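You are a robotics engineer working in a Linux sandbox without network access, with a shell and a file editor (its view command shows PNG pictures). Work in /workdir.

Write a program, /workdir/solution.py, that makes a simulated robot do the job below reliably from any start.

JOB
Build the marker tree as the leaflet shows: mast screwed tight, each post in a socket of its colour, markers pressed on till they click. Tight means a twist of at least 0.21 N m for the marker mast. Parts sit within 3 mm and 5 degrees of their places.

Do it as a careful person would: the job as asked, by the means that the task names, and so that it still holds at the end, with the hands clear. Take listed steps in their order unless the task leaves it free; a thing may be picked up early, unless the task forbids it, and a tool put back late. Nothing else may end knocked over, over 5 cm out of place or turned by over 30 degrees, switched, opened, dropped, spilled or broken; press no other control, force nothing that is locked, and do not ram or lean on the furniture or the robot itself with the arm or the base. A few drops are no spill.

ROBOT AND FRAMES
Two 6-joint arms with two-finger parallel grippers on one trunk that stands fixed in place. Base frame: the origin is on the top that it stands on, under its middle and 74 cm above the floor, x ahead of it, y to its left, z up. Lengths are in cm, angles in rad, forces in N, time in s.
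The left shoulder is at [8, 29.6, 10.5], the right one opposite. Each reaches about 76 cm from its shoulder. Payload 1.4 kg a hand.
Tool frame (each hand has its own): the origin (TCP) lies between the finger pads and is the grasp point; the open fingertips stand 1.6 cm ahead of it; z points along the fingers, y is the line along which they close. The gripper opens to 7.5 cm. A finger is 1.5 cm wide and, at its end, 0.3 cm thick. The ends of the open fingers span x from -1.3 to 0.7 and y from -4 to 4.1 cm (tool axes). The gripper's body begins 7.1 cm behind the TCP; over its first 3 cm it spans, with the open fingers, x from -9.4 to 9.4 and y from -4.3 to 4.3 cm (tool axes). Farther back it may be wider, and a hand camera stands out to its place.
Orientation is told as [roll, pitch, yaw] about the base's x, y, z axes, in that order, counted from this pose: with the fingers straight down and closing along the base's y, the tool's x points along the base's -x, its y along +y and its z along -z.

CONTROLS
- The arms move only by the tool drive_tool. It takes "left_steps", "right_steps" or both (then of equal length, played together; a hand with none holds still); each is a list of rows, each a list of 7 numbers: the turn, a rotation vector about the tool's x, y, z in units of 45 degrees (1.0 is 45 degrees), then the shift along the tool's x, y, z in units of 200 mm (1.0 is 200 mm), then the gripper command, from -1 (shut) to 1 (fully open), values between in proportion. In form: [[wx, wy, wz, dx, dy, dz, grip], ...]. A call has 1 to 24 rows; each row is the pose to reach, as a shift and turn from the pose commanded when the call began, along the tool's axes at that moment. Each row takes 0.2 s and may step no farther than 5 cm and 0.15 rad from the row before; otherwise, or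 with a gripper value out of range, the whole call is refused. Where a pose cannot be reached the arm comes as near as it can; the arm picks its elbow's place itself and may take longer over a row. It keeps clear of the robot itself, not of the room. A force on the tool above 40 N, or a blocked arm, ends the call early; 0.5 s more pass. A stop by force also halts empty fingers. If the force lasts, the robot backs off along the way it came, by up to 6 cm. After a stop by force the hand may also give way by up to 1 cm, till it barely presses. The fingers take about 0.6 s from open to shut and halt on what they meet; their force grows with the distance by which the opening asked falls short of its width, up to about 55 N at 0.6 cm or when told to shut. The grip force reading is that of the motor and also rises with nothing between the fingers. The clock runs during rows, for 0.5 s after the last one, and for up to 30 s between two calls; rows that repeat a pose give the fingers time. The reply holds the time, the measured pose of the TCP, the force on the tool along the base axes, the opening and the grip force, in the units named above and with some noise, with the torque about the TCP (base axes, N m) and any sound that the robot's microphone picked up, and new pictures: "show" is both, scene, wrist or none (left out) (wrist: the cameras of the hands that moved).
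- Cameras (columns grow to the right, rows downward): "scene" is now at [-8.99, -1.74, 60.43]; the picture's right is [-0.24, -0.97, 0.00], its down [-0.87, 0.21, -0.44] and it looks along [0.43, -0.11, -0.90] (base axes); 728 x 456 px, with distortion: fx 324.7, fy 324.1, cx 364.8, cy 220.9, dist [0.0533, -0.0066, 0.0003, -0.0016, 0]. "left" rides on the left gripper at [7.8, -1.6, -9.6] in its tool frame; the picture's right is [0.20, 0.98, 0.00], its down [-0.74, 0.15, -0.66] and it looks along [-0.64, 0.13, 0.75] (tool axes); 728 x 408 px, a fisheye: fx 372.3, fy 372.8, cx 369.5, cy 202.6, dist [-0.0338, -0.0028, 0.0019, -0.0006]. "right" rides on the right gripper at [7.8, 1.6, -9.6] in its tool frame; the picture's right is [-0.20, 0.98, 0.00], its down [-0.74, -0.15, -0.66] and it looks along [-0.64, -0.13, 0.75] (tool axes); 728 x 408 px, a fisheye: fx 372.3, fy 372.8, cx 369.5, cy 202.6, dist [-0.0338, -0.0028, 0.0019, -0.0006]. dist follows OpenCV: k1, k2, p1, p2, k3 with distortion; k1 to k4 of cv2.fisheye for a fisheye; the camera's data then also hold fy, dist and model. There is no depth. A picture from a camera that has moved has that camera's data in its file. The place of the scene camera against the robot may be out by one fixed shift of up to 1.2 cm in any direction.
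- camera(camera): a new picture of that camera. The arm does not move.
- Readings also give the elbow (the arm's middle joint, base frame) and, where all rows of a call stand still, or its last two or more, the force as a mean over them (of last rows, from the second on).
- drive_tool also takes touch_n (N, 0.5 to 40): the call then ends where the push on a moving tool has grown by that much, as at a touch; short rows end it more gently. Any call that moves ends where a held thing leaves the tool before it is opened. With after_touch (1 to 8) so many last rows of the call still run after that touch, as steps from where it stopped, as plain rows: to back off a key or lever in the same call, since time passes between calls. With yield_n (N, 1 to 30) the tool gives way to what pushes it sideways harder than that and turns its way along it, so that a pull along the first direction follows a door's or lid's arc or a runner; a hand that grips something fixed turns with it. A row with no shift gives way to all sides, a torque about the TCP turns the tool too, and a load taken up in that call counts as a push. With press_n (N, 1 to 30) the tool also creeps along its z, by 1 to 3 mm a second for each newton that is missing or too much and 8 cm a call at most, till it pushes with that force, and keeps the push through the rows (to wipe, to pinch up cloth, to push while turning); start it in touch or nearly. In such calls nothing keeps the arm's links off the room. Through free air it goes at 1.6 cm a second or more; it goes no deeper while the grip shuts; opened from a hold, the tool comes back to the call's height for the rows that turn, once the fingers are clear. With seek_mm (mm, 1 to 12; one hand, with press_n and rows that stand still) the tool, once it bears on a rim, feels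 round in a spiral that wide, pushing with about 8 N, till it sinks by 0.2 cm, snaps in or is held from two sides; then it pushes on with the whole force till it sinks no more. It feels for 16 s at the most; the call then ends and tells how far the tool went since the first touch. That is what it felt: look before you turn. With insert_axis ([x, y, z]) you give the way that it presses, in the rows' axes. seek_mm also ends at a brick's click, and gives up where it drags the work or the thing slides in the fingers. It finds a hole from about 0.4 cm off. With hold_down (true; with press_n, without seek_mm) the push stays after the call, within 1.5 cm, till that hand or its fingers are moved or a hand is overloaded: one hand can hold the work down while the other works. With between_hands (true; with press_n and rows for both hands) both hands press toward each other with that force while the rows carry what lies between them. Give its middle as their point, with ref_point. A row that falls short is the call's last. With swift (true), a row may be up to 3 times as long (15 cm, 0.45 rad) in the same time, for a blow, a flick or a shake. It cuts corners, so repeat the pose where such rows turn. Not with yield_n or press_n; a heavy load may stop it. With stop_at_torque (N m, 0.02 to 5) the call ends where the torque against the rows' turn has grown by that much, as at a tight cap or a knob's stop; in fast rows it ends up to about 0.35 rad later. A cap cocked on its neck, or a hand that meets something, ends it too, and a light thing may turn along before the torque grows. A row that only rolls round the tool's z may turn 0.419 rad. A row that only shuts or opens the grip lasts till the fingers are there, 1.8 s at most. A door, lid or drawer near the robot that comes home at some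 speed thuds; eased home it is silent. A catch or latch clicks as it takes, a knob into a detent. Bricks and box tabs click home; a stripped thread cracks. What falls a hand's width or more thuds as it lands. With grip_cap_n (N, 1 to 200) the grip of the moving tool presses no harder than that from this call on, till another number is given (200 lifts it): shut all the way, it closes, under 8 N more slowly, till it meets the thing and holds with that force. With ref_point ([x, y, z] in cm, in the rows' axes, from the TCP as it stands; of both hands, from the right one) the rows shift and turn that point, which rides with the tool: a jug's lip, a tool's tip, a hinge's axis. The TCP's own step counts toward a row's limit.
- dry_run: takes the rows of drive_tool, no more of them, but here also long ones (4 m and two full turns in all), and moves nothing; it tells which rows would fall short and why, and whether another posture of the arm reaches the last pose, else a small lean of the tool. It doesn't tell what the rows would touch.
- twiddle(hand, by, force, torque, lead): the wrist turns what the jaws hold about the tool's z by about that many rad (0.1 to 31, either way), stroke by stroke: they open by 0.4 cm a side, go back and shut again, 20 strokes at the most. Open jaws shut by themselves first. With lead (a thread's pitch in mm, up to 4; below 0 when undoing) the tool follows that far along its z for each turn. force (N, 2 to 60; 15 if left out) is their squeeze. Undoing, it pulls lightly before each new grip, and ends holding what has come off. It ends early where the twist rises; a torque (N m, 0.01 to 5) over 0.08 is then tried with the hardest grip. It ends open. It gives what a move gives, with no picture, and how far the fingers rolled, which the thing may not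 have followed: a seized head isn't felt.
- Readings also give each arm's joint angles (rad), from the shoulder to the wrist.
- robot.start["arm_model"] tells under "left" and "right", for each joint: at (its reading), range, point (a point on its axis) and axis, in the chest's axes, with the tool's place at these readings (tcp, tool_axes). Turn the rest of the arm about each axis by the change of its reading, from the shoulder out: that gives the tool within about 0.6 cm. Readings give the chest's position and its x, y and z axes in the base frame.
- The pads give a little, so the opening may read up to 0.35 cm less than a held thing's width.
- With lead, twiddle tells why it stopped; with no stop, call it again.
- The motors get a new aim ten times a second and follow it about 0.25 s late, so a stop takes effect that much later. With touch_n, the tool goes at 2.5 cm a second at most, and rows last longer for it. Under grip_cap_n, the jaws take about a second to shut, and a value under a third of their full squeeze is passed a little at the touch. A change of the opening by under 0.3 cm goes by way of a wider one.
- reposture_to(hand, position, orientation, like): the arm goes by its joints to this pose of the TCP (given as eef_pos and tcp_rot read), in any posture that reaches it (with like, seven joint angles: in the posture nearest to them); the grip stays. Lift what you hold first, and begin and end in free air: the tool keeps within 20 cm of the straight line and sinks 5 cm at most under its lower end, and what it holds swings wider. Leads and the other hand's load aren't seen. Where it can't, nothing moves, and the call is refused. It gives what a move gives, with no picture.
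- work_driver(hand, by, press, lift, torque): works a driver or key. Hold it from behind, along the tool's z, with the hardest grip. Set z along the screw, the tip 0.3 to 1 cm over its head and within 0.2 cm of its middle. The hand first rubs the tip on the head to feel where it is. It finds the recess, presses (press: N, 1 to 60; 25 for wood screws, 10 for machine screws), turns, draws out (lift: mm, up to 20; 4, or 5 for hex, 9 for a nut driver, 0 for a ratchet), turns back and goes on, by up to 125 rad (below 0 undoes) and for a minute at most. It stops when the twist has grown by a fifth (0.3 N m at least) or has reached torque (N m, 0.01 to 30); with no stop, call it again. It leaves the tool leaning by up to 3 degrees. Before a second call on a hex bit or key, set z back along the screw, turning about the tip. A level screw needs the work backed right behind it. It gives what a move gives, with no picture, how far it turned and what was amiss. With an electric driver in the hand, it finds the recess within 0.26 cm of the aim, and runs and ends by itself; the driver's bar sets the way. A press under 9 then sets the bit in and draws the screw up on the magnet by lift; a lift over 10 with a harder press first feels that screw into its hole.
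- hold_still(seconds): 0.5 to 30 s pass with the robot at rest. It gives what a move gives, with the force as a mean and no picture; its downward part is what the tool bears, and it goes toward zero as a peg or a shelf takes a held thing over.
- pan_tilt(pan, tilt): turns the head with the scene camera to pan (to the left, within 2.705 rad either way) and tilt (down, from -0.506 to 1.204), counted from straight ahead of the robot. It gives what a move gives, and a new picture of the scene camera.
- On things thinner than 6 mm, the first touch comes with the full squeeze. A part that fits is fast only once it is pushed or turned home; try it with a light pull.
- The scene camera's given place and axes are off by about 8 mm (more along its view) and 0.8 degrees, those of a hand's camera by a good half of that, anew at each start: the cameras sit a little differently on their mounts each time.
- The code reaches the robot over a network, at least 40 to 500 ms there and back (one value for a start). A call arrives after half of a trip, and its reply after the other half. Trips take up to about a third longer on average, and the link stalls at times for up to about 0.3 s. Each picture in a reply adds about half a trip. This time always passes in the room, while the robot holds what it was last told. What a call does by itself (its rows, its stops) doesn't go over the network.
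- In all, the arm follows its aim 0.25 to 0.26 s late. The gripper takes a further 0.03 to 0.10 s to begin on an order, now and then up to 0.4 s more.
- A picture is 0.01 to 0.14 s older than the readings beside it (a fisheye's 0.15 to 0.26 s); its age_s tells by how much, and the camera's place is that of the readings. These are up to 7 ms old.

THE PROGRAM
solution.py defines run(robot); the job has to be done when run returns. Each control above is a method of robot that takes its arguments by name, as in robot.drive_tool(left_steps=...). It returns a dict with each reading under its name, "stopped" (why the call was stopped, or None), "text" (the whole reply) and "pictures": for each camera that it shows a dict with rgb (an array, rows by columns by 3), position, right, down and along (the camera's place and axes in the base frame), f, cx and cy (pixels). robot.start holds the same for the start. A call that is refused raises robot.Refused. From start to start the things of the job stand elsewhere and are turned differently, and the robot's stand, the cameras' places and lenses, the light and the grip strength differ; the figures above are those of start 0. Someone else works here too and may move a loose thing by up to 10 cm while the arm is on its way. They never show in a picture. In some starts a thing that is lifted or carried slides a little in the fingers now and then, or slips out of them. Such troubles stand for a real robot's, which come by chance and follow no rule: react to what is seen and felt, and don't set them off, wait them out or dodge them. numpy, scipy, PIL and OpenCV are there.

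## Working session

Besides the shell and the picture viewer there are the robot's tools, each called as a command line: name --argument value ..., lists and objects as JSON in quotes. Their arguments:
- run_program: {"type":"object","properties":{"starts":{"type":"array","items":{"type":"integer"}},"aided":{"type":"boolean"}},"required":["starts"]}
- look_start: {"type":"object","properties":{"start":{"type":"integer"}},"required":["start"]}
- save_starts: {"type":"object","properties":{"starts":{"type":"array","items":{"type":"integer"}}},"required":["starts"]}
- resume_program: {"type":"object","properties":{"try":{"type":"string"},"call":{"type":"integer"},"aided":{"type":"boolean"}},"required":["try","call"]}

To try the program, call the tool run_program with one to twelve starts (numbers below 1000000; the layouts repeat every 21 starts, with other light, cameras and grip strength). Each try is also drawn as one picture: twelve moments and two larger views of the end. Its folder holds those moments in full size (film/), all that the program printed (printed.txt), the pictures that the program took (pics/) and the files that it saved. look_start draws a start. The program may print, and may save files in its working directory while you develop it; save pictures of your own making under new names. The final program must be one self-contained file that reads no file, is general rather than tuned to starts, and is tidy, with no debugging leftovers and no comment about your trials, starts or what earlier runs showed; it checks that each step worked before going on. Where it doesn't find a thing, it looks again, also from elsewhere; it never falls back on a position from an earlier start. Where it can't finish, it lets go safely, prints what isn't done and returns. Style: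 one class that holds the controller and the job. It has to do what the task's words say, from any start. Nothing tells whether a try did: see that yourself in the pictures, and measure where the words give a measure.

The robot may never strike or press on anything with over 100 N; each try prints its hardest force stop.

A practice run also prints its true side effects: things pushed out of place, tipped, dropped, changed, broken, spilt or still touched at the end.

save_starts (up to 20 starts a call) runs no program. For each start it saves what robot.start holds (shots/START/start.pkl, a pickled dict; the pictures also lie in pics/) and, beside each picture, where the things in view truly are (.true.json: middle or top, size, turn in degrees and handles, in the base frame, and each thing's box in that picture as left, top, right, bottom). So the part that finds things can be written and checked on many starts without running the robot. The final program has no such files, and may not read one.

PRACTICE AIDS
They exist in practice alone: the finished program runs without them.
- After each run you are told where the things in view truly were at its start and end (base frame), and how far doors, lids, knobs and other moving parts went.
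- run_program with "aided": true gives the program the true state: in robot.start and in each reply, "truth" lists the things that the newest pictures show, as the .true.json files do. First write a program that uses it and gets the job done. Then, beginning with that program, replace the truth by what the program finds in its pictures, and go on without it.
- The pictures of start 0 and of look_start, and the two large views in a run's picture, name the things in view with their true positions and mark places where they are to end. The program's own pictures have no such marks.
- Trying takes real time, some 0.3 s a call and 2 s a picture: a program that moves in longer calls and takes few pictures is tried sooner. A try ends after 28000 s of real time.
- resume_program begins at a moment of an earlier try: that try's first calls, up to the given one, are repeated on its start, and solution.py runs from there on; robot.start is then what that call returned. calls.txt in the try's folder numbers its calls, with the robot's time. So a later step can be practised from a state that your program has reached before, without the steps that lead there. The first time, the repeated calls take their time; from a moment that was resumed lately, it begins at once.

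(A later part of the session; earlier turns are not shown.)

```bash
cd /workdir/dev; t(){ awk -F'[][ ]' -v a=$2 -v b=$3 '$2>=a && $2<=b' ../runs/$1/trace.txt | cut -c1-${4:-200}; }; grep -m22 -n "found\|search" ../runs/030_start49/trace.txt | cut -c1-110; t 030_start55 47 85 170 | grep -v "pic\|travel"; t 030_start44 94 97 160;  t 030_start43 440 447 150
```

```text
5:[5 8s]   found rack [ 29.11 -32.96   0.  ] 0.89 tilt 0
6:[5 8s]   found base [26.86 -7.48 -0.  ] 1.00 tilt 0
7:[5 8s]   found spid [26.81 14.25 -0.  ] 0.95 tilt 0
8:[5 8s]   found leaf [55.89  6.34  0.  ] 0.80 tilt 0
9:[5 8s]   found bloc [26.44 25.16 -0.  ] 1.00 tilt 0
10:[5 8s]   found mast [9.69 3.82 0.  ] 1.00 tilt 0
11:[5 8s]   found coll [46.95 34.76 -0.  ] 1.00 tilt 0
12:[5 8s]   found lm20 [26.7  33.83  0.  ] 1.00 tilt 0
13:[5 8s]   found sm27 [39.12 -8.95 -0.  ] 1.00 tilt 0
14:[5 8s]   found sm28 [ 15.89 -15.37  -0.  ] 1.00 tilt 0
15:[5 8s]   found sm29 [ 20.64 -11.92   0.  ] 1.00 tilt 0
16:[5 8s]   found sm30 [ 21.46 -27.98   0.59] 1.00 tilt 0
17:[5 8s]   found sm31 [ 33.06 -52.39  -0.  ] 1.00 tilt 0
38:[30 82s]   search (sm32)
90:[95 289s]     found sm32 [ 11.55 -45.    -0.  ] 1.00 tilt 0
[47 119s]         held [ 3.47 -0.02  1.05] [-0.21 -0.   -0.98] off [ 0.01 -0.03  3.04] tilt 0.1 sd [0.03 0.03 0.04]  E[ 0.6 -0.6 -0.1] t0/0 
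[48 124s]     slide {'shake': 0.006} miss [-0.1  -0.1  -0.14] F [ 0.5  0.7 -0.1] w 1.11 off [-0.   -0.15  2.33] tilt 0.4 sd [0.04 0.04 0.04]
[49 128s]     slide {'push': 3.0} miss [-0.29 -0.17  0.95] F [ 0.8  0.9 11.1] w 1.11 off [-0.08 -0.33  0.96] tilt 0.2 sd [0.04 0.04 0.04]
[50 130s]     slide {'push': 6} miss [-0.3  -0.14  0.78] F [ 0.1 -0.1 10.5] w 1.11 off [-0.11 -0.32  0.79] tilt 0.2 sd [0.04 0.05 0.04]
[51 130s]       held [ 3.45 -0.02  0.83] [-0.26  0.   -0.97] off [-0.08 -0.27  1.07] tilt 3.0 sd [0.06 0.07 0.09] MOVED E[ 0.6 -0.6  0.1] t3/3 
[52 133s]     slide  miss [-0.06 -0.02 -0.39] F [ 0.8  0.6 -2.2] w 1.11 off [-0.11 -0.34  3.4 ] tilt 3.7 sd [0.07 0.07 0.09]
[52 133s]     look_from_aside righ
[57 149s]     line_up righ 3.10
[58 152s]       slide {'shake': 0.008} miss [-0.15 -0.07 -0.08] F [-0.6 -0.3 -0.1] w 1.11 off [-0.05 -0.17  3.04] tilt 0.4 sd [0.05 0.04 0.04]
[59 156s]       slide {'shake': 0.008} miss [ 0.03  0.07 -0.06] F [-1.5 -0.7 -1.3] w 1.11 off [-0.03  0.07  3.04] tilt 0.2 sd [0.05 0.04 0.04]
[60 156s]         held [ 3.43 -0.03  0.88] [-0.26  0.   -0.97] off [-0.03  0.07  3.04] tilt 0.2 sd [0.03 0.03 0.04]  E[ 0.5 -0.6  0. ] t0/0 
[61 161s]     slide {'shake': 0.006} miss [0.01 0.06 0.03] F [-0.3 -0.2 -0.3] w 1.11 off [-0.04  0.06  2.48] tilt 0.2 sd [0.04 0.04 0.04]
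[62 164s]     slide {'push': 3.0} miss [-0.33 -0.08  0.89] F [0.  0.8 9.7] w 1.11 off [-0.18 -0.3   0.92] tilt 0.5 sd [0.04 0.04 0.05]
[63 166s]     slide {'push': 6} miss [-0.32 -0.13  0.83] F [-3.6 -1.8 11.5] w 1.11 off [-0.14 -0.32  0.83] tilt 0.1 sd [0.05 0.05 0.05]
[64 166s]       held [ 3.42 -0.03  0.78] [-0.28  0.   -0.96] off [-0.1  -0.3   0.96] tilt 1.4 sd [0.04 0.04 0.04] MOVED E[ 0.5 -0.6  0.2] t1/1 
[65 170s]     slide  miss [ 0.07  0.05 -0.23] F [-0.6 -0.3 -2.5] w 1.11 off [-0.09 -0.22  3.54] tilt 1.6 sd [0.04 0.05 0.05]
[65 170s]     line_up righ 3.10
[66 174s]       slide {'shake': 0.008} miss [ 0.02 -0.01 -0.1 ] F [ 1.2  0.2 -0.3] w 1.11 off [ 0.03 -0.    3.01] tilt 0.3 sd [0.05 0.05 0.05]
[67 174s]         held [ 3.41 -0.03  0.75] [-0.29  0.   -0.96] off [ 0.01 -0.01  3.01] tilt 0.6 sd [0.04 0.04 0.05]  E[ 0.6 -0.6 -0.1] t1/1 
[68 179s]     slide {'shake': 0.006} miss [-0.01 -0.1  -0.08] F [ 1.  -0.9 -0.8] w 1.11 off [-0.12 -0.1   2.37] tilt 0.2 sd [0.04 0.04 0.05]
[69 182s]     slide {'push': 3.0} miss [-0.4 -0.1  1. ] F [ 0.   0.4 10.9] w 1.11 off [-0.23 -0.36  1.02] tilt 0.3 sd [0.05 0.05 0.05]
[70 184s]     slide {'push': 6} miss [-0.43 -0.11  0.88] F [-1.8  0.8 13. ] w 1.11 off [-0.24 -0.38  0.9 ] tilt 0.3 sd [0.05 0.05 0.05]
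[71 184s]       held [ 3.41 -0.02  0.72] [-0.3   0.   -0.95] off [-0.26 -0.27  0.97] tilt 0.6 sd [0.04 0.04 0.05]  E[ 0.5 -0.6  0.2] t1/1 
[72 188s]     slide  miss [-0.04 -0.   -0.44] F [-0.5 -0.1 -1.1] w 1.11 off [-0.29 -0.31  3.33] tilt 1.0 sd [0.05 0.05 0.05]
[72 188s]     look_from_aside righ
[75 199s]     line_up righ 3.10
[76 203s]       slide {'shake': 0.008} miss [-0.01  0.09 -0.14] F [-0.2  0.1 -0.8] w 1.11 off [-0.08  0.06  2.96] tilt 0.3 sd [0.04 0.04 0.04]
[77 206s]       slide {'shake': 0.008} miss [-0.03 -0.06 -0.12] F [-1.1 -0.3 -2. ] w 1.11 off [ 0.01 -0.06  2.99] tilt 0.1 sd [0.05 0.04 0.04]
[78 206s]         held [ 3.41 -0.02  0.71] [-0.3   0.   -0.95] off [ 0.04 -0.08  2.98] tilt 0.2 sd [0.03 0.03 0.04]  E[ 0.5 -0.6 -0. ] t0/0 
[79 211s]     slide {'shake': 0.006} miss [-0.01 -0.06  0.04] F [ 1.1  0.3 -0.5] w 1.11 off [-0.04 -0.    2.49] tilt 0.0 sd [0.04 0.04 0.04]
[80 214s]     slide {'push': 3.0} miss [-0.34 -0.11  0.98] F [-0.4  0.1 10.3] w 1.11 off [-0.17 -0.32  0.99] tilt 0.2 sd [0.04 0.04 0.04]
[81 216s]     slide {'push': 6} miss [-0.07 -0.05 -0.07] F [1.2 1.  5.4] w 1.11 off [-0.02 -0.09 -0.05] tilt 0.4 sd [0.04 0.05 0.04]
[82 216s]       held [ 3.41 -0.02  0.69] [-0.3   0.   -0.95] off [-0.01 -0.05 -0.02] tilt 0.7 sd [0.03 0.04 0.04]  E[ 0.6 -0.6  0.1] t1/1 
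[83 219s]   slide  miss [0.07 0.01 0.07] F [-3.9 -1.9 -2.8] w 1.11 off [0.03 0.01 0.04] tilt 0.6 sd [0.04 0.04 0.04]
[83 219s]   let_go righ
[85 222s]     slide  miss [-0.01 -0.04 -0.12] F [-0.1 -0.2 -0.8] w 2.72 
[85 222s]   confirm spid
[94 241s]       travel righ [-1.2  -0.14  1.64  1.39  1.57 -0.  ]
[95 246s]       travel left [ 2.33  0.26  1.62  1.15  1.76 -1.77]
[95 246s]         RAISE no free way for the left arm
[95 246s] recover
[95 246s] mount mast
[95 246s]   plan mast relay   3.9 left z [ 0.33 -0.5  -0.8 ] x [-0.44  0.67 -0.6 ] cpu 0.1
[95 246s]   plan mast direct   inf  cpu 0.0
[95 246s]   plan mast relay thorough  3.9 left z [ 0.33 -0.51 -0.79] x [-0.43  0.67 -0.61] cpu 1.1
[95 246s]   plan mast direct thorough  inf  cpu 0.0
[95 246s]   pick mast .
[95 246s]     grasp left mast . [ 0.07 -0.27  6.24]
[95 246s]       travel left [2.35 0.23 1.68 1.02 2.18 1.35]
[440 1138s]     pic 115 right sm32:99 fing:88 rack:73 foot:0
[440 1138s]       held [-0.4  -0.02  1.81] [ 0.21 -0.   -0.98]   E[-0.  0. -0.] t0/0 E[-0.1  0.1 -0. ] t0/0
[440 1138s]   carry righ
[440 1138s]     travel righ [ 0.84  0.1   1.63  1.39  1.72 -1.84]
[443 1152s]     -> True cpu 0.3
[443 1152s]   insert righ
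[444 1152s]     pic 116 right fing:89 base:63 rack:99 foot:90 spid:94 mast:89 rp21:99 bp22:76 yp23:99 bp25:99 yp26:96 lm20:85 sm29:99 sm30:99
[444 1152s]       held [-0.4  -0.02  1.81] [ 0.21 -0.   -0.98] off [ 0.26 -0.1   2.43] tilt 0.3 sd [0.04 0.04 0.05]  E[-0.1  0.  -0. ] t0/0 E[-0.1  0.
[444 1152s]     RAISE the small marker can't be made out in the fingers
[444 1152s] recover
[444 1152s] mount sm32
[444 1152s]   carry righ
[444 1152s]     travel righ [0.39 0.09 1.63 1.38 1.32 1.91]
[447 1166s]     -> True cpu 0.2
[447 1166s]   insert righ
```

```bash
cd /workdir/dev; wc -l src/*.py; cat mk.sh; ls; ls ../runs | tail -20
```

```text
   279 src/10_geometry.py
   270 src/20_models.py
   353 src/30_core.py
   245 src/40_find.py
   220 src/50_move.py
   164 src/60_survey.py
   550 src/70_job.py
  2081 total
#!/bin/bash
cd /workdir/dev; cat src/*.py > tree.py
if [ -n "$1" ]; then cat tree.py harness.py $1 > ../solution.py; fi
a.png
b.png
b1.pkl
ba.py
ba_005_start1.pkl
ba_005_start22.pkl
base.py
bb_005_start1.pkl
bb_005_start22.pkl
cal1.py
cal2.py
chk.py
dbg.py
e1.py
e2.py
e3.py
e30.py
e31.py
e32.py
e33.py
e34.py
e4.py
e5.py
ed.py
err.py
err2.py
errdata.pkl
feet.pkl
feet2.pkl
fing.py
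geo.py
harness.py
ins.py
kin.py
lay.py
leaf.png
m0.png
m1.png
m2.png
m3.png
mk.sh
o1.txt
o2.txt
p1.py
p2.py
p3.py
p4.py
plot.py
src
src_026
src_029
src_bak
st.py
t.py
t10.py
t11.py
t12.py
t13.py
t14.py
t15.py
t16.py
t17.py
t18.py
t19.py
t2.py
t20.py
t21.py
t22.py
t23.py
t24.py
t25.py
t26.py
t27.py
t28.py
t29.py
t3.py
t30.py
t31.py
t32.py
t33.py
t4.py
t5.py
t6.py
t6b.py
t7.py
t8.py
t9.py
tr.sh
tree.py
tree_026.py
trk.py
v.py
v2.py
v3.py
v4.py
v5.py
vis0.py
x1.py
x10.py
x11.py
x12.py
x13.py
x2.py
x3.py
x4.py
x5.py
x6.py
x7.py
x8.py
x9.py
027_start18
027_start19
027_start2
027_start28
027_start30
027_start5
028_start12
029_start12
030_start42
030_start43
030_start44
030_start45
030_start46
030_start47
030_start49
030_start51
030_start54
030_start55
030_start57
030_start61
```

```bash
cd /workdir/dev; cat src/70_job.py | sed -n 1,420p
```

```text
    # ------------------------------------------------------------ choosing grips

    def grips(self, part, how, leans, rolls=0.0, yaws=YAWS):
        """Tool poses in the part's axes, by way of holding and by turn about its axis."""
        ways = lift(how.height) @ spin(rolls + 0 * leans, AHEAD) @ spin(-leans, LEFT) @ DOWN
        if part is self.spider:
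            arms = spin(ARM_ANGLES)[:, None] @ frame((3.5, 0, 0), [(0, 0, 0), (0, 0, np.pi)])
            grips = (arms.reshape(-1, 4, 4) @ ways[:, None]).reshape(-1, 1, 4, 4)
        else:
            grips = spin(yaws) @ ways[:, None]
        pose = self.world(part)
        if part in self.markers and tilt(pose) > 0.5:
            return grips @ frame((-0.05, 0, -1.05))
        shallow = how.height - how.lowest < 0.6 or tilt(pose) > 0.5
        aside = np.clip(0.2 + 0.8 * (pose @ grips)[..., 2, 0], -0.25, 0.3) if shallow else np.full(grips.shape[:2], 0.2)
        grips = grips @ frame(aside[..., None] * AHEAD)
        tips = grid((-0.53, 0.64), np.array([-1, 1]) * (how.opening / 2 + 0.28), FINGER_TIP)
        depths = [(level - apply(tools, tips)[..., 2]).max(-1) / np.maximum(-tools[..., 2, 2], 0.3)
                  for tools, level in ((grips, how.lowest), (pose @ grips, self.ground(apply(pose @ grips, tips)) + 0.15))]
        return grips @ lift(-np.clip(np.maximum(*depths), 0.2, 1.3))

    def lifted(self, part, how, tools):
        """Where the tool goes first once it holds a part."""
        if how.width is None:
            return lift(1) @ tools
        return lift(2.2) @ tools if part is self.spider or part in self.posts else tools @ lift(-2.2)

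    def rate_picks(self, hand, part, how, tools):
        steps = [tools, tools @ lift(-2.2), tools @ lift(-HOVER), self.lifted(part, how, tools)]
        return self.rate(hand, np.stack(steps, -3), how.opening, [part])

    def rate_places(self, hand, part, tools, rise):
        steps = [tools, lift(rise / 2) @ tools, lift(rise) @ tools, tools @ lift(-3)]
        known, part.known = part.known, False
        cost = self.rate(hand, np.stack(steps, -3), HANDLING[part.name].opening)
        part.known = known
        return cost

    def plan(self, part, direct, thorough=False, how=None):
        """The cheapest cost, hand and grip: either to take a part directly to its seat, or just to pick
        it up and stand it somewhere else."""
        how, draw = how or HANDLING[part.name], self.random.uniform
        leans, rolls, yaws = LEANS, 0.0, YAWS
        if thorough:
            leans, yaws = np.linspace(-1.15, 1.15, 46) + draw(-0.03, 0.03), np.linspace(-np.pi, np.pi, 73)[1:]
            rolls = draw(-0.25, 0.25, len(leans)) * (part in self.markers)
        if tilt(self.world(part)) > 0.5:
            leans, yaws = np.linspace(-np.pi, np.pi, 240 if thorough else 90), YAWS
            rolls = draw(-0.35, 0.35, len(leans)) * (thorough and part in self.markers)
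        if direct and part is self.mast:
            leans, rolls = np.zeros(1), 0.0
        grips = self.grips(part, how, leans, rolls, yaws)
        awkward = np.repeat(((leans - 0.15) / 0.45) ** 2 + 10 * np.square(rolls), len(grips) // len(leans))
        best = Record(cost=np.inf, direct=direct)
        for hand in self.hands:
            picks = self.rate_picks(hand, part, how, self.world(part) @ grips)
            costs = picks.min(1) + awkward
            usable = np.isfinite(costs)
            if direct and usable.any():
                tools = self.seat_of(part) @ grips[usable]
                costs[usable] += self.rate_places(hand, part, tools, how.travel + 1.8).min(1)
            way = costs.argmin()
            if costs[way] < best.cost:
                best = Record(cost=costs[way], direct=direct, hand=hand, how=how, grip=grips[way, picks[way].argmin()])
        return best

    def best_plan(self, part, direct=True):
        """A direct plan if there is a fair one; of the parts that lie on their side, only a post may have one."""
        direct = direct and (part in self.posts or tilt(self.world(part)) < 0.5)
        plans = []
        for thorough in (False, True):
            plans += [self.plan(part, choice, thorough) for choice in {direct, False}]
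            best = min(plans, key=lambda plan: plan.cost + 7 * (direct and not plan.direct))
            if best.cost < 7 and best.direct == direct:
                break
        if best.cost > 12 and tilt(self.world(part)) > 0.5:
            best = min([best] + [self.plan(part, False, how=how) for how in SPARE_HOLDS.get(part.name, ())],
                       key=lambda plan: plan.cost)
        if not np.isfinite(best.cost):
            self.confirm(part, from_here=False)
            raise RuntimeError(f"no way to grasp the {part.name}")
        return best

    # ------------------------------------------------------------ picking up and putting down

    def approach(self, hand, part, how, grip):
        """Brings the open fingers near a part and makes sure that it is there."""
        self.set_opening(hand, how.opening)
        self.go(hand, self.joints_for(hand, self.world(part) @ grip @ lift(-HOVER)))
        axis = self.world(part)[:3, 2]
        if part.parent is None:
            self.loosen(part, [0.1, 0.1, 0, 0, 0, 0], frame(self.world(part)[:3, 3]))
        view = self.look(hand)
        if not self.shown(view, part, 0.5):
            if part.parent is not part.home:
                self.decoys.append(self.middle(part))
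                self.lose(part)
                self.find(view, part)
            raise RuntimeError(f"the {part.name} isn't where it was")
        if self.world(part)[:3, 2] @ axis < 0.95:
            raise RuntimeError(f"the {part.name} lies otherwise than it seemed")

    def grasp(self, hand, part, how, grip):
        """Closes the fingers on a part with a grip given in its own axes."""
        self.approach(hand, part, how, grip)
        axis = self.world(part)[:3, 2]
        self.slide(hand, self.world(part) @ grip @ lift(-1.2))
        self.settle(hand, self.world(part) @ grip @ lift(-0.5), 0.15)
        if not self.shown(self.look(hand), part, 0.4) or self.world(part)[:3, 2] @ axis < 0.95:
            raise RuntimeError(f"the {part.name} isn't between the fingers")
        self.settle(hand, self.world(part) @ grip, 0.09)
        self.set_opening(hand, 0)
        hand.how = how
        if not self.clasps(hand):
            raise RuntimeError(f"the fingers closed to {hand.width} cm on the {part.name}")

    @staticmethod
    def clasps(hand):
        """Whether the fingers stand as far apart as the part is wide where they hold it."""
        if hand.how.width is None:
            return hand.width > 0.3
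        return abs(hand.width - hand.how.width + 0.1) < 0.35

    def pick(self, part, plan):
        hand = plan.hand
        self.grasp(hand, part, plan.how, plan.grip)
        self.attach(part, hand)
        hand.held, hand.tries = part, INSERT_TRIES * plan.direct
        self.loosen(part, [0.04, 0.15, 0.02, 0.01, 0.01, 0.03 * (part is self.spider)], self.world(hand))
        self.slide(hand, self.lifted(part, plan.how, self.world(hand)), 0.5)
        view, axis = self.check_load(hand), part.pose[:3, 2]
        if part in self.markers:
            self.note_foot(view, part)
            hand.tries *= part.pose[:3, 2] @ axis > 0.95

    def check_load(self, hand):
        """Looks at the held part. It is taken to have slid in the fingers only if that shows in the picture."""
        part, view = hand.held, self.picture(hand.name)
        if not self.clasps(hand):
            raise RuntimeError(f"the {part.name} has left the fingers")
        pads = self.world(hand) @ lift(0.7)
        self.loosen(part, [0.02, 0.01, 0.02, 0.002, 0.005, 0.002], pads)
        before, scores, beads = self.snapshot(), [], []
        for sliding in (0, 1):
            self.restore(before)
            self.loosen(part, sliding * np.array([0.3, 0.02, 0.3, 0.01, 0.1, 0.01]), pads)
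            scores.append(self.fit(view, part, 0.45) or 0)
            beads.append(apply(self.relative(view.camera, part)[0], part.shape.beads[:, :3]))
        shift = norm(np.cross(unit(beads[0]), beads[1])) * in_picture(view.lens, beads[0])
        if shift.max() < 0.1 or scores[1] < scores[0] + 0.04:
            self.restore(before)
        if not self.shown(self.see(view), part, 0.45):
            raise RuntimeError(f"the {part.name} can't be made out in the fingers")
        return view

    def let_go(self, hand):
        hand.held = None
        self.set_opening(hand, hand.how.opening)
        self.slide(hand, self.world(hand) @ lift(-3))

    def free_spots(self, hand, part):
        """Clear places on the table, the handiest first."""
        spots = self.cells[self.on_table & (self.inside_table(self.cells) > 10)]
        room = np.min([distance(solid, apply(inverse(self.world(body)), spots + UP))
                       for body in self.obstacles() for solid in body.shape.solids], 0)
        centre = self.world(self.base)[:3, 3]
        room = np.minimum(room, norm(spots - centre) - 11) - (part.shape.radius if part is self.spider else 1.5)
        nearer = min(self.hands, key=lambda arm: norm(arm.home[:3, 3] - centre))
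        strain = sum(np.maximum(abs(norm(spots - arm.home[:3, 3]) - 32) - 7, 0) for arm in (hand, nearer))
        cost = strain / 4 + np.maximum(9 - room, 0) + norm(spots - self.middle(part)) / 30
        chosen = []
        for spot in spots[np.argsort(cost)][np.sort(cost) < 14]:
            if all(norm(spot - other) > 5 for other in chosen):
                chosen.append(spot)
        return chosen[:15]

    def put_down(self, hand):
        """Stands the held part where it can be taken to its seat from. A post, which would topple, and
        a part that can't be stood up at once are laid down, with the top toward the arm, or else as it is held."""
        part, best = hand.held, (np.inf, None)
        rests = HANDLING[part.name].rests
        upright = block_diag(inverse(part.pose)[:3, :3], 1)
        tools = spin(YAWS)[:, None] @ np.vstack([upright @ spin(np.outer(rests, [1, -1]).ravel(), LEFT), [DOWN]])
        poses = tools @ part.pose
        slants = np.arccos(np.clip(poses[..., 2, 2], -1, 1))
        unsuited = 8 * abs(slants - rests[0]) + np.repeat([0, 15], [2 * len(rests), 1])
        tools = frame(np.concatenate([-poses[..., :2, 3], -underside(part.shape, poses)[..., None]], -1)) @ tools
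        for spot in self.free_spots(hand, part):
            costs = self.rate_places(hand, part, frame(spot) @ tools, 2) + unsuited
            costs += 4 * (np.sin(slants) + poses[..., :3, 2] @ unit(spot - hand.home[:3, 3]))
            if costs.min() > best[0] or not np.isfinite(costs.min()):
                continue
            tool, before = frame(spot) @ tools.reshape(-1, 4, 4)[costs.argmin()], self.snapshot()
            self.put(part, None, self.rest_of(part, tool @ part.pose), np.zeros(6))
            onward = min(self.plan(part, part in self.posts or tilt(part.pose) < 0.5).cost, 30)
            self.restore(before)
            best = min(best, (costs.min() + onward, tool), key=lambda pair: pair[0])
            if best[0] < 4:
                break
        if best[1] is None:
            raise RuntimeError(f"no place to put the {part.name} down")
        self.go(hand, self.joints_for(hand, lift(2) @ best[1]))
        self.settle(hand, lift(0.6) @ best[1], 0.3)
        self.slide(hand, best[1], 0.15, push=3.5)
        pose = self.rest_of(part, self.world(part))
        self.lose(part)
        self.lay(part, pose, 0.3, 0.1)
        part.foot = 30 * np.maximum(MARKER_RESTS[:, :3, 2] @ pose[:3, 2], 0) ** 8 * (tilt(pose) > 0.5)
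        self.let_go(hand)
        self.look(hand)

    def rest_of(self, part, pose):
        """The pose in which a part that is let go at this one comes to rest."""
        if tilt(pose) > 0.5:
            rest = spin(np.arctan2(pose[1, 2], pose[0, 2])) @ spin(tilt(pose), LEFT)
        else:
            rest = spin(np.arctan2(pose[1, 0], pose[0, 0]))
        place = (apply(pose, part.shape.centre) - apply(rest, part.shape.centre))[0] * [1, 1, 0]
        return frame(place + (self.ground(place) - underside(part.shape, rest)) * UP) @ rest

    # ------------------------------------------------------------ mounting

    def seat_of(self, part):
        return self.world(part.home) @ part.seat

    def offset(self, part):
        """Where a part is in the axes of its seat."""
        return inverse(self.seat_of(part)) @ self.world(part)

    def tool_over(self, hand, gap):
        """The tool pose that holds the hand's part straight over its seat."""
        part, seat = hand.held, self.seat_of(hand.held) @ lift(gap)
        if part is not self.spider:
            now = self.world(part)
            seat[:3, :3] = (swing(now[:3, 2], seat[:3, 2]) @ now)[:3, :3]
        return seat @ inverse(part.pose)

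    def carry(self, hand):
        """Takes the held part over its seat; False if it can't be mounted as it is held."""
        part = hand.held
        rise = HANDLING[part.name].travel + 1.8
        turns = spin(np.zeros(1) if part is self.spider else np.arange(72) * np.pi / 36)
        tools = self.seat_of(part) @ turns @ inverse(part.pose)
        cost = self.rate_places(hand, part, tools, rise)
        if cost.min() > 25:
            return False
        self.go(hand, self.joints_for(hand, lift(rise) @ tools[cost.argmin()]))
        return True

    def line_up(self, hand, gap):
        part = hand.held
        for _ in range(3):
            self.settle(hand, self.tool_over(hand, gap), 0.085, part.pose[:3, 3])
            self.check_load(hand)
            offset = self.offset(part)
            if norm(offset[:2, 3]) < 0.1 and tilt(offset) < 0.02:
                break

    def insert(self, hand):
        """Pushes the held part onto its seat. Raises RuntimeError unless it is seen or heard to go home."""
        part, how = hand.held, HANDLING[hand.held.name]
        self.check_load(hand)
        self.sounds = ""
        for attempt in range(4):
            self.line_up(hand, how.travel + 0.35)
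            aside = frame(self.random.normal(size=3) * [0.08, 0.08, 0] * (attempt > 1))
            self.slide(hand, aside @ self.tool_over(hand, how.travel - 0.3), 0.12, shake=0.006)
            sunk = self.offset(part)[2, 3] < how.travel - 0.15
            if not sunk:
                self.slide(hand, aside @ self.tool_over(hand, how.travel), 0.12, push=min(how.push, 4), shake=0.012)
                sunk = self.offset(part)[2, 3] < how.travel - 0.15
            if sunk or part is self.mast:
                self.slide(hand, self.tool_over(hand, 0), 0.25, push=how.push / 2)
                self.slide(hand, self.tool_over(hand, 0), 0.25, push=how.push)
                if self.gone_home(hand):
                    return
            if self.offset(part)[2, 3] > 0.7 * how.travel:
                self.learn_from_rim(hand)
            if not self.pull_up(hand, max(how.travel + 1 - self.offset(part)[2, 3], 1)) and part is self.mast:
                return
            if attempt % 2 == 0:
                self.look_from_aside(hand)
        raise RuntimeError(f"the {part.name} doesn't go onto its seat")

    def pull_up(self, hand, height):
        """Lifts the held part gently; False if it is fast."""
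        start = self.world(hand)
        self.slide(hand, lift(height) @ start, 0.3)
        return self.world(hand)[2, 3] > start[2, 3] + 0.25 * height

    def look_from_aside(self, hand):
        """Looks at the held part with the other hand's camera, as its own can't tell well how far it is."""
        part, other, aim, tried = hand.held, self.other(hand), self.aim, []
        points = apply(self.world(part), part.shape.beads[:, :3])
        for _ in range(3):
            view = self.take_best_view([other], points, np.ones(len(points)), tried)
            if view is not None and self.shown(self.see(view), part, 0.7):
                break
        with suppress(RuntimeError):
            self.park(other, np.vstack(self.arm_beads(hand, hand.q, hand.width)))
        self.aim = aim

    def learn_from_rim(self, hand):
        """A part that has missed its seat rests at a known height, which tells how far it is from the camera."""
        part = hand.held
        place = self.world(part)[:3, 3]
        sight = unit(place - self.world(hand.camera)[:3, 3])
        self.loosen(part, [0.03, 0.03, 0.3, 0, 0, 0], frame(place) @ swing(UP, sight))
        spread = [np.inf, np.inf, 0.06] + [np.inf] * 3
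        self.impose(part, part.home, spread, part.seat @ lift(HANDLING[part.name].travel - 0.03))
        self.look(hand)

    def gone_home(self, hand):
        part = hand.held
        if part in self.markers:
            return "snap" in self.sounds or "click" in self.sounds
        if part not in self.posts:
            self.check_load(hand)
        offset = self.offset(part)
        return offset[2, 3] < (0.45 if part in self.posts else 0.25) and norm(offset[:2, 3]) < 0.85

    def note_seated(self, hand):
        part, hand.held = hand.held, None
        height, heading = 0.1 if part is self.mast else 0.06, 0.01 * (part is self.spider)
        self.put(part, part.home, part.seat, [0.04, 0.04, height, 0.012, 0.012, heading])

    def mount(self, part):
        """Takes a part to its seat from wherever it is, by way of the table if one grip won't do."""
        for _ in range(8):
            if part.parent is part.home:
                break
            if not part.known:
                self.search([part])
            if part.parent not in self.hands:
                self.pick(part, self.best_plan(part))
            hand = part.parent
            hand.tries -= 1
            if hand.tries < 0 and (part not in self.posts or hand.how.width is None) or not self.carry(hand):
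                self.put_down(hand)
                continue
            self.insert(hand)
            if part is self.mast:
                grip = inverse(self.seat_of(part)) @ self.tool_over(hand, 0)
                self.note_seated(hand)
                self.screw(hand, grip)
            else:
                self.slide(hand, self.world(hand), 0.2)
                self.note_seated(hand)
                self.let_go(hand)
        else:
            raise RuntimeError(f"the {part.name} can't be brought to its seat")
        if part is self.mast and not self.snug:
            plan = self.best_plan(part)
            self.grasp(plan.hand, part, HANDLING["mast"], plan.grip)
            self.screw(plan.hand, inverse(lift(part.pose[2, 3])) @ part.pose @ plan.grip)
        self.confirm(part)

    def confirm(self, part, from_here=True):
        """Makes sure by sight that a part is where it is taken to be."""
        hand, tried = min(self.hands, key=lambda arm: norm(self.world(arm)[:3, 3] - self.middle(part))), []
        view, scores = self.picture(hand.name) if from_here else None, []
        for _ in range(4):
            if view is not None:
                scores.append(self.see(view).scores.get(part.number, 0))
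                if scores[-1] > 0.55:
                    return
            view = self.take_best_view(self.hands, self.middle(part)[None], np.ones(1), tried)
        if scores and max(scores) < 0.4:
            self.decoys.append(self.middle(part))
            self.lose(part)
            raise RuntimeError(f"the {part.name} isn't where it should be")

    # ------------------------------------------------------------ screwing the mast

    def around_mast(self, grip, yaws):
        return self.world(self.base) @ lift(self.mast.pose[2, 3]) @ spin(yaws) @ grip

    def turn(self, hand, grip, first, last, push=0.0, step=0.14, **options):
        """Turns the tool about the mast from one yaw of a grip to another."""
        self.sync(hand)
        yaws = np.linspace(first, last, int(abs(last - first) / step) + 2)[1:]
        postures = self.joints_for(hand, self.around_mast(grip, yaws))
        return self.play(hand, [q + self.pushing(hand, q, -push * UP) for q in postures], **options)

    def sweep(self, hand, grip, opening):
        """The highest and the lowest yaw to which a grip can be turned about the mast from yaw zero."""
        ends = []
        for way in (1, -1):
            yaws = way * np.arange(0, 4.5, 0.05)
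            costs = self.rate(hand, self.around_mast(grip, yaws)[:, None], opening, [self.mast])
            ends.append(yaws[max(np.argmax(np.r_[costs[1:] > 12, True]) - 1, 0)])
        return ends

    def screw(self, hand, grip):
        """Spins the grasped mast down its stud, stroke by stroke, until it is snug."""
        mast = self.mast
        first, last = self.sweep(hand, grip, 2.2)
        self.turn(hand, grip, 0, first, push=2)
        turned = 0
        while turned < 2.5 * THREAD_TURNS and first - last > 1:
            free = self.turn(hand, grip, first, last, push=3, stop_at_torque=0.15)
            yaw = twist(inverse(self.around_mast(np.eye(4), 0)) @ self.world(hand) @ inverse(grip))[5]
            yaw = last if free else last - 0.5 + (yaw - last + 0.5) % (2 * np.pi)
            turned += max(first - yaw, 1)
            self.set_opening(hand, 2.2)
            self.loosen(mast, [0.01, 0.01, 0.08, 0.005, 0.005, 0])
            self.look(hand)
            left = mast.pose[2, 3] - MAST_LEVEL
            if left < 0.15 and (not free or turned > 1.4 * THREAD_TURNS):
                break
            self.turn(hand, grip, yaw, first)
            self.set_opening(hand, 0)
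            if not self.clasps(hand) or left > 0.42 and turned > 0.6 * THREAD_TURNS:
                self.attach(mast, hand)
                hand.held = mast
                raise RuntimeError("the mast's thread doesn't catch")
        self.snug = True
        self.let_go(hand)
```

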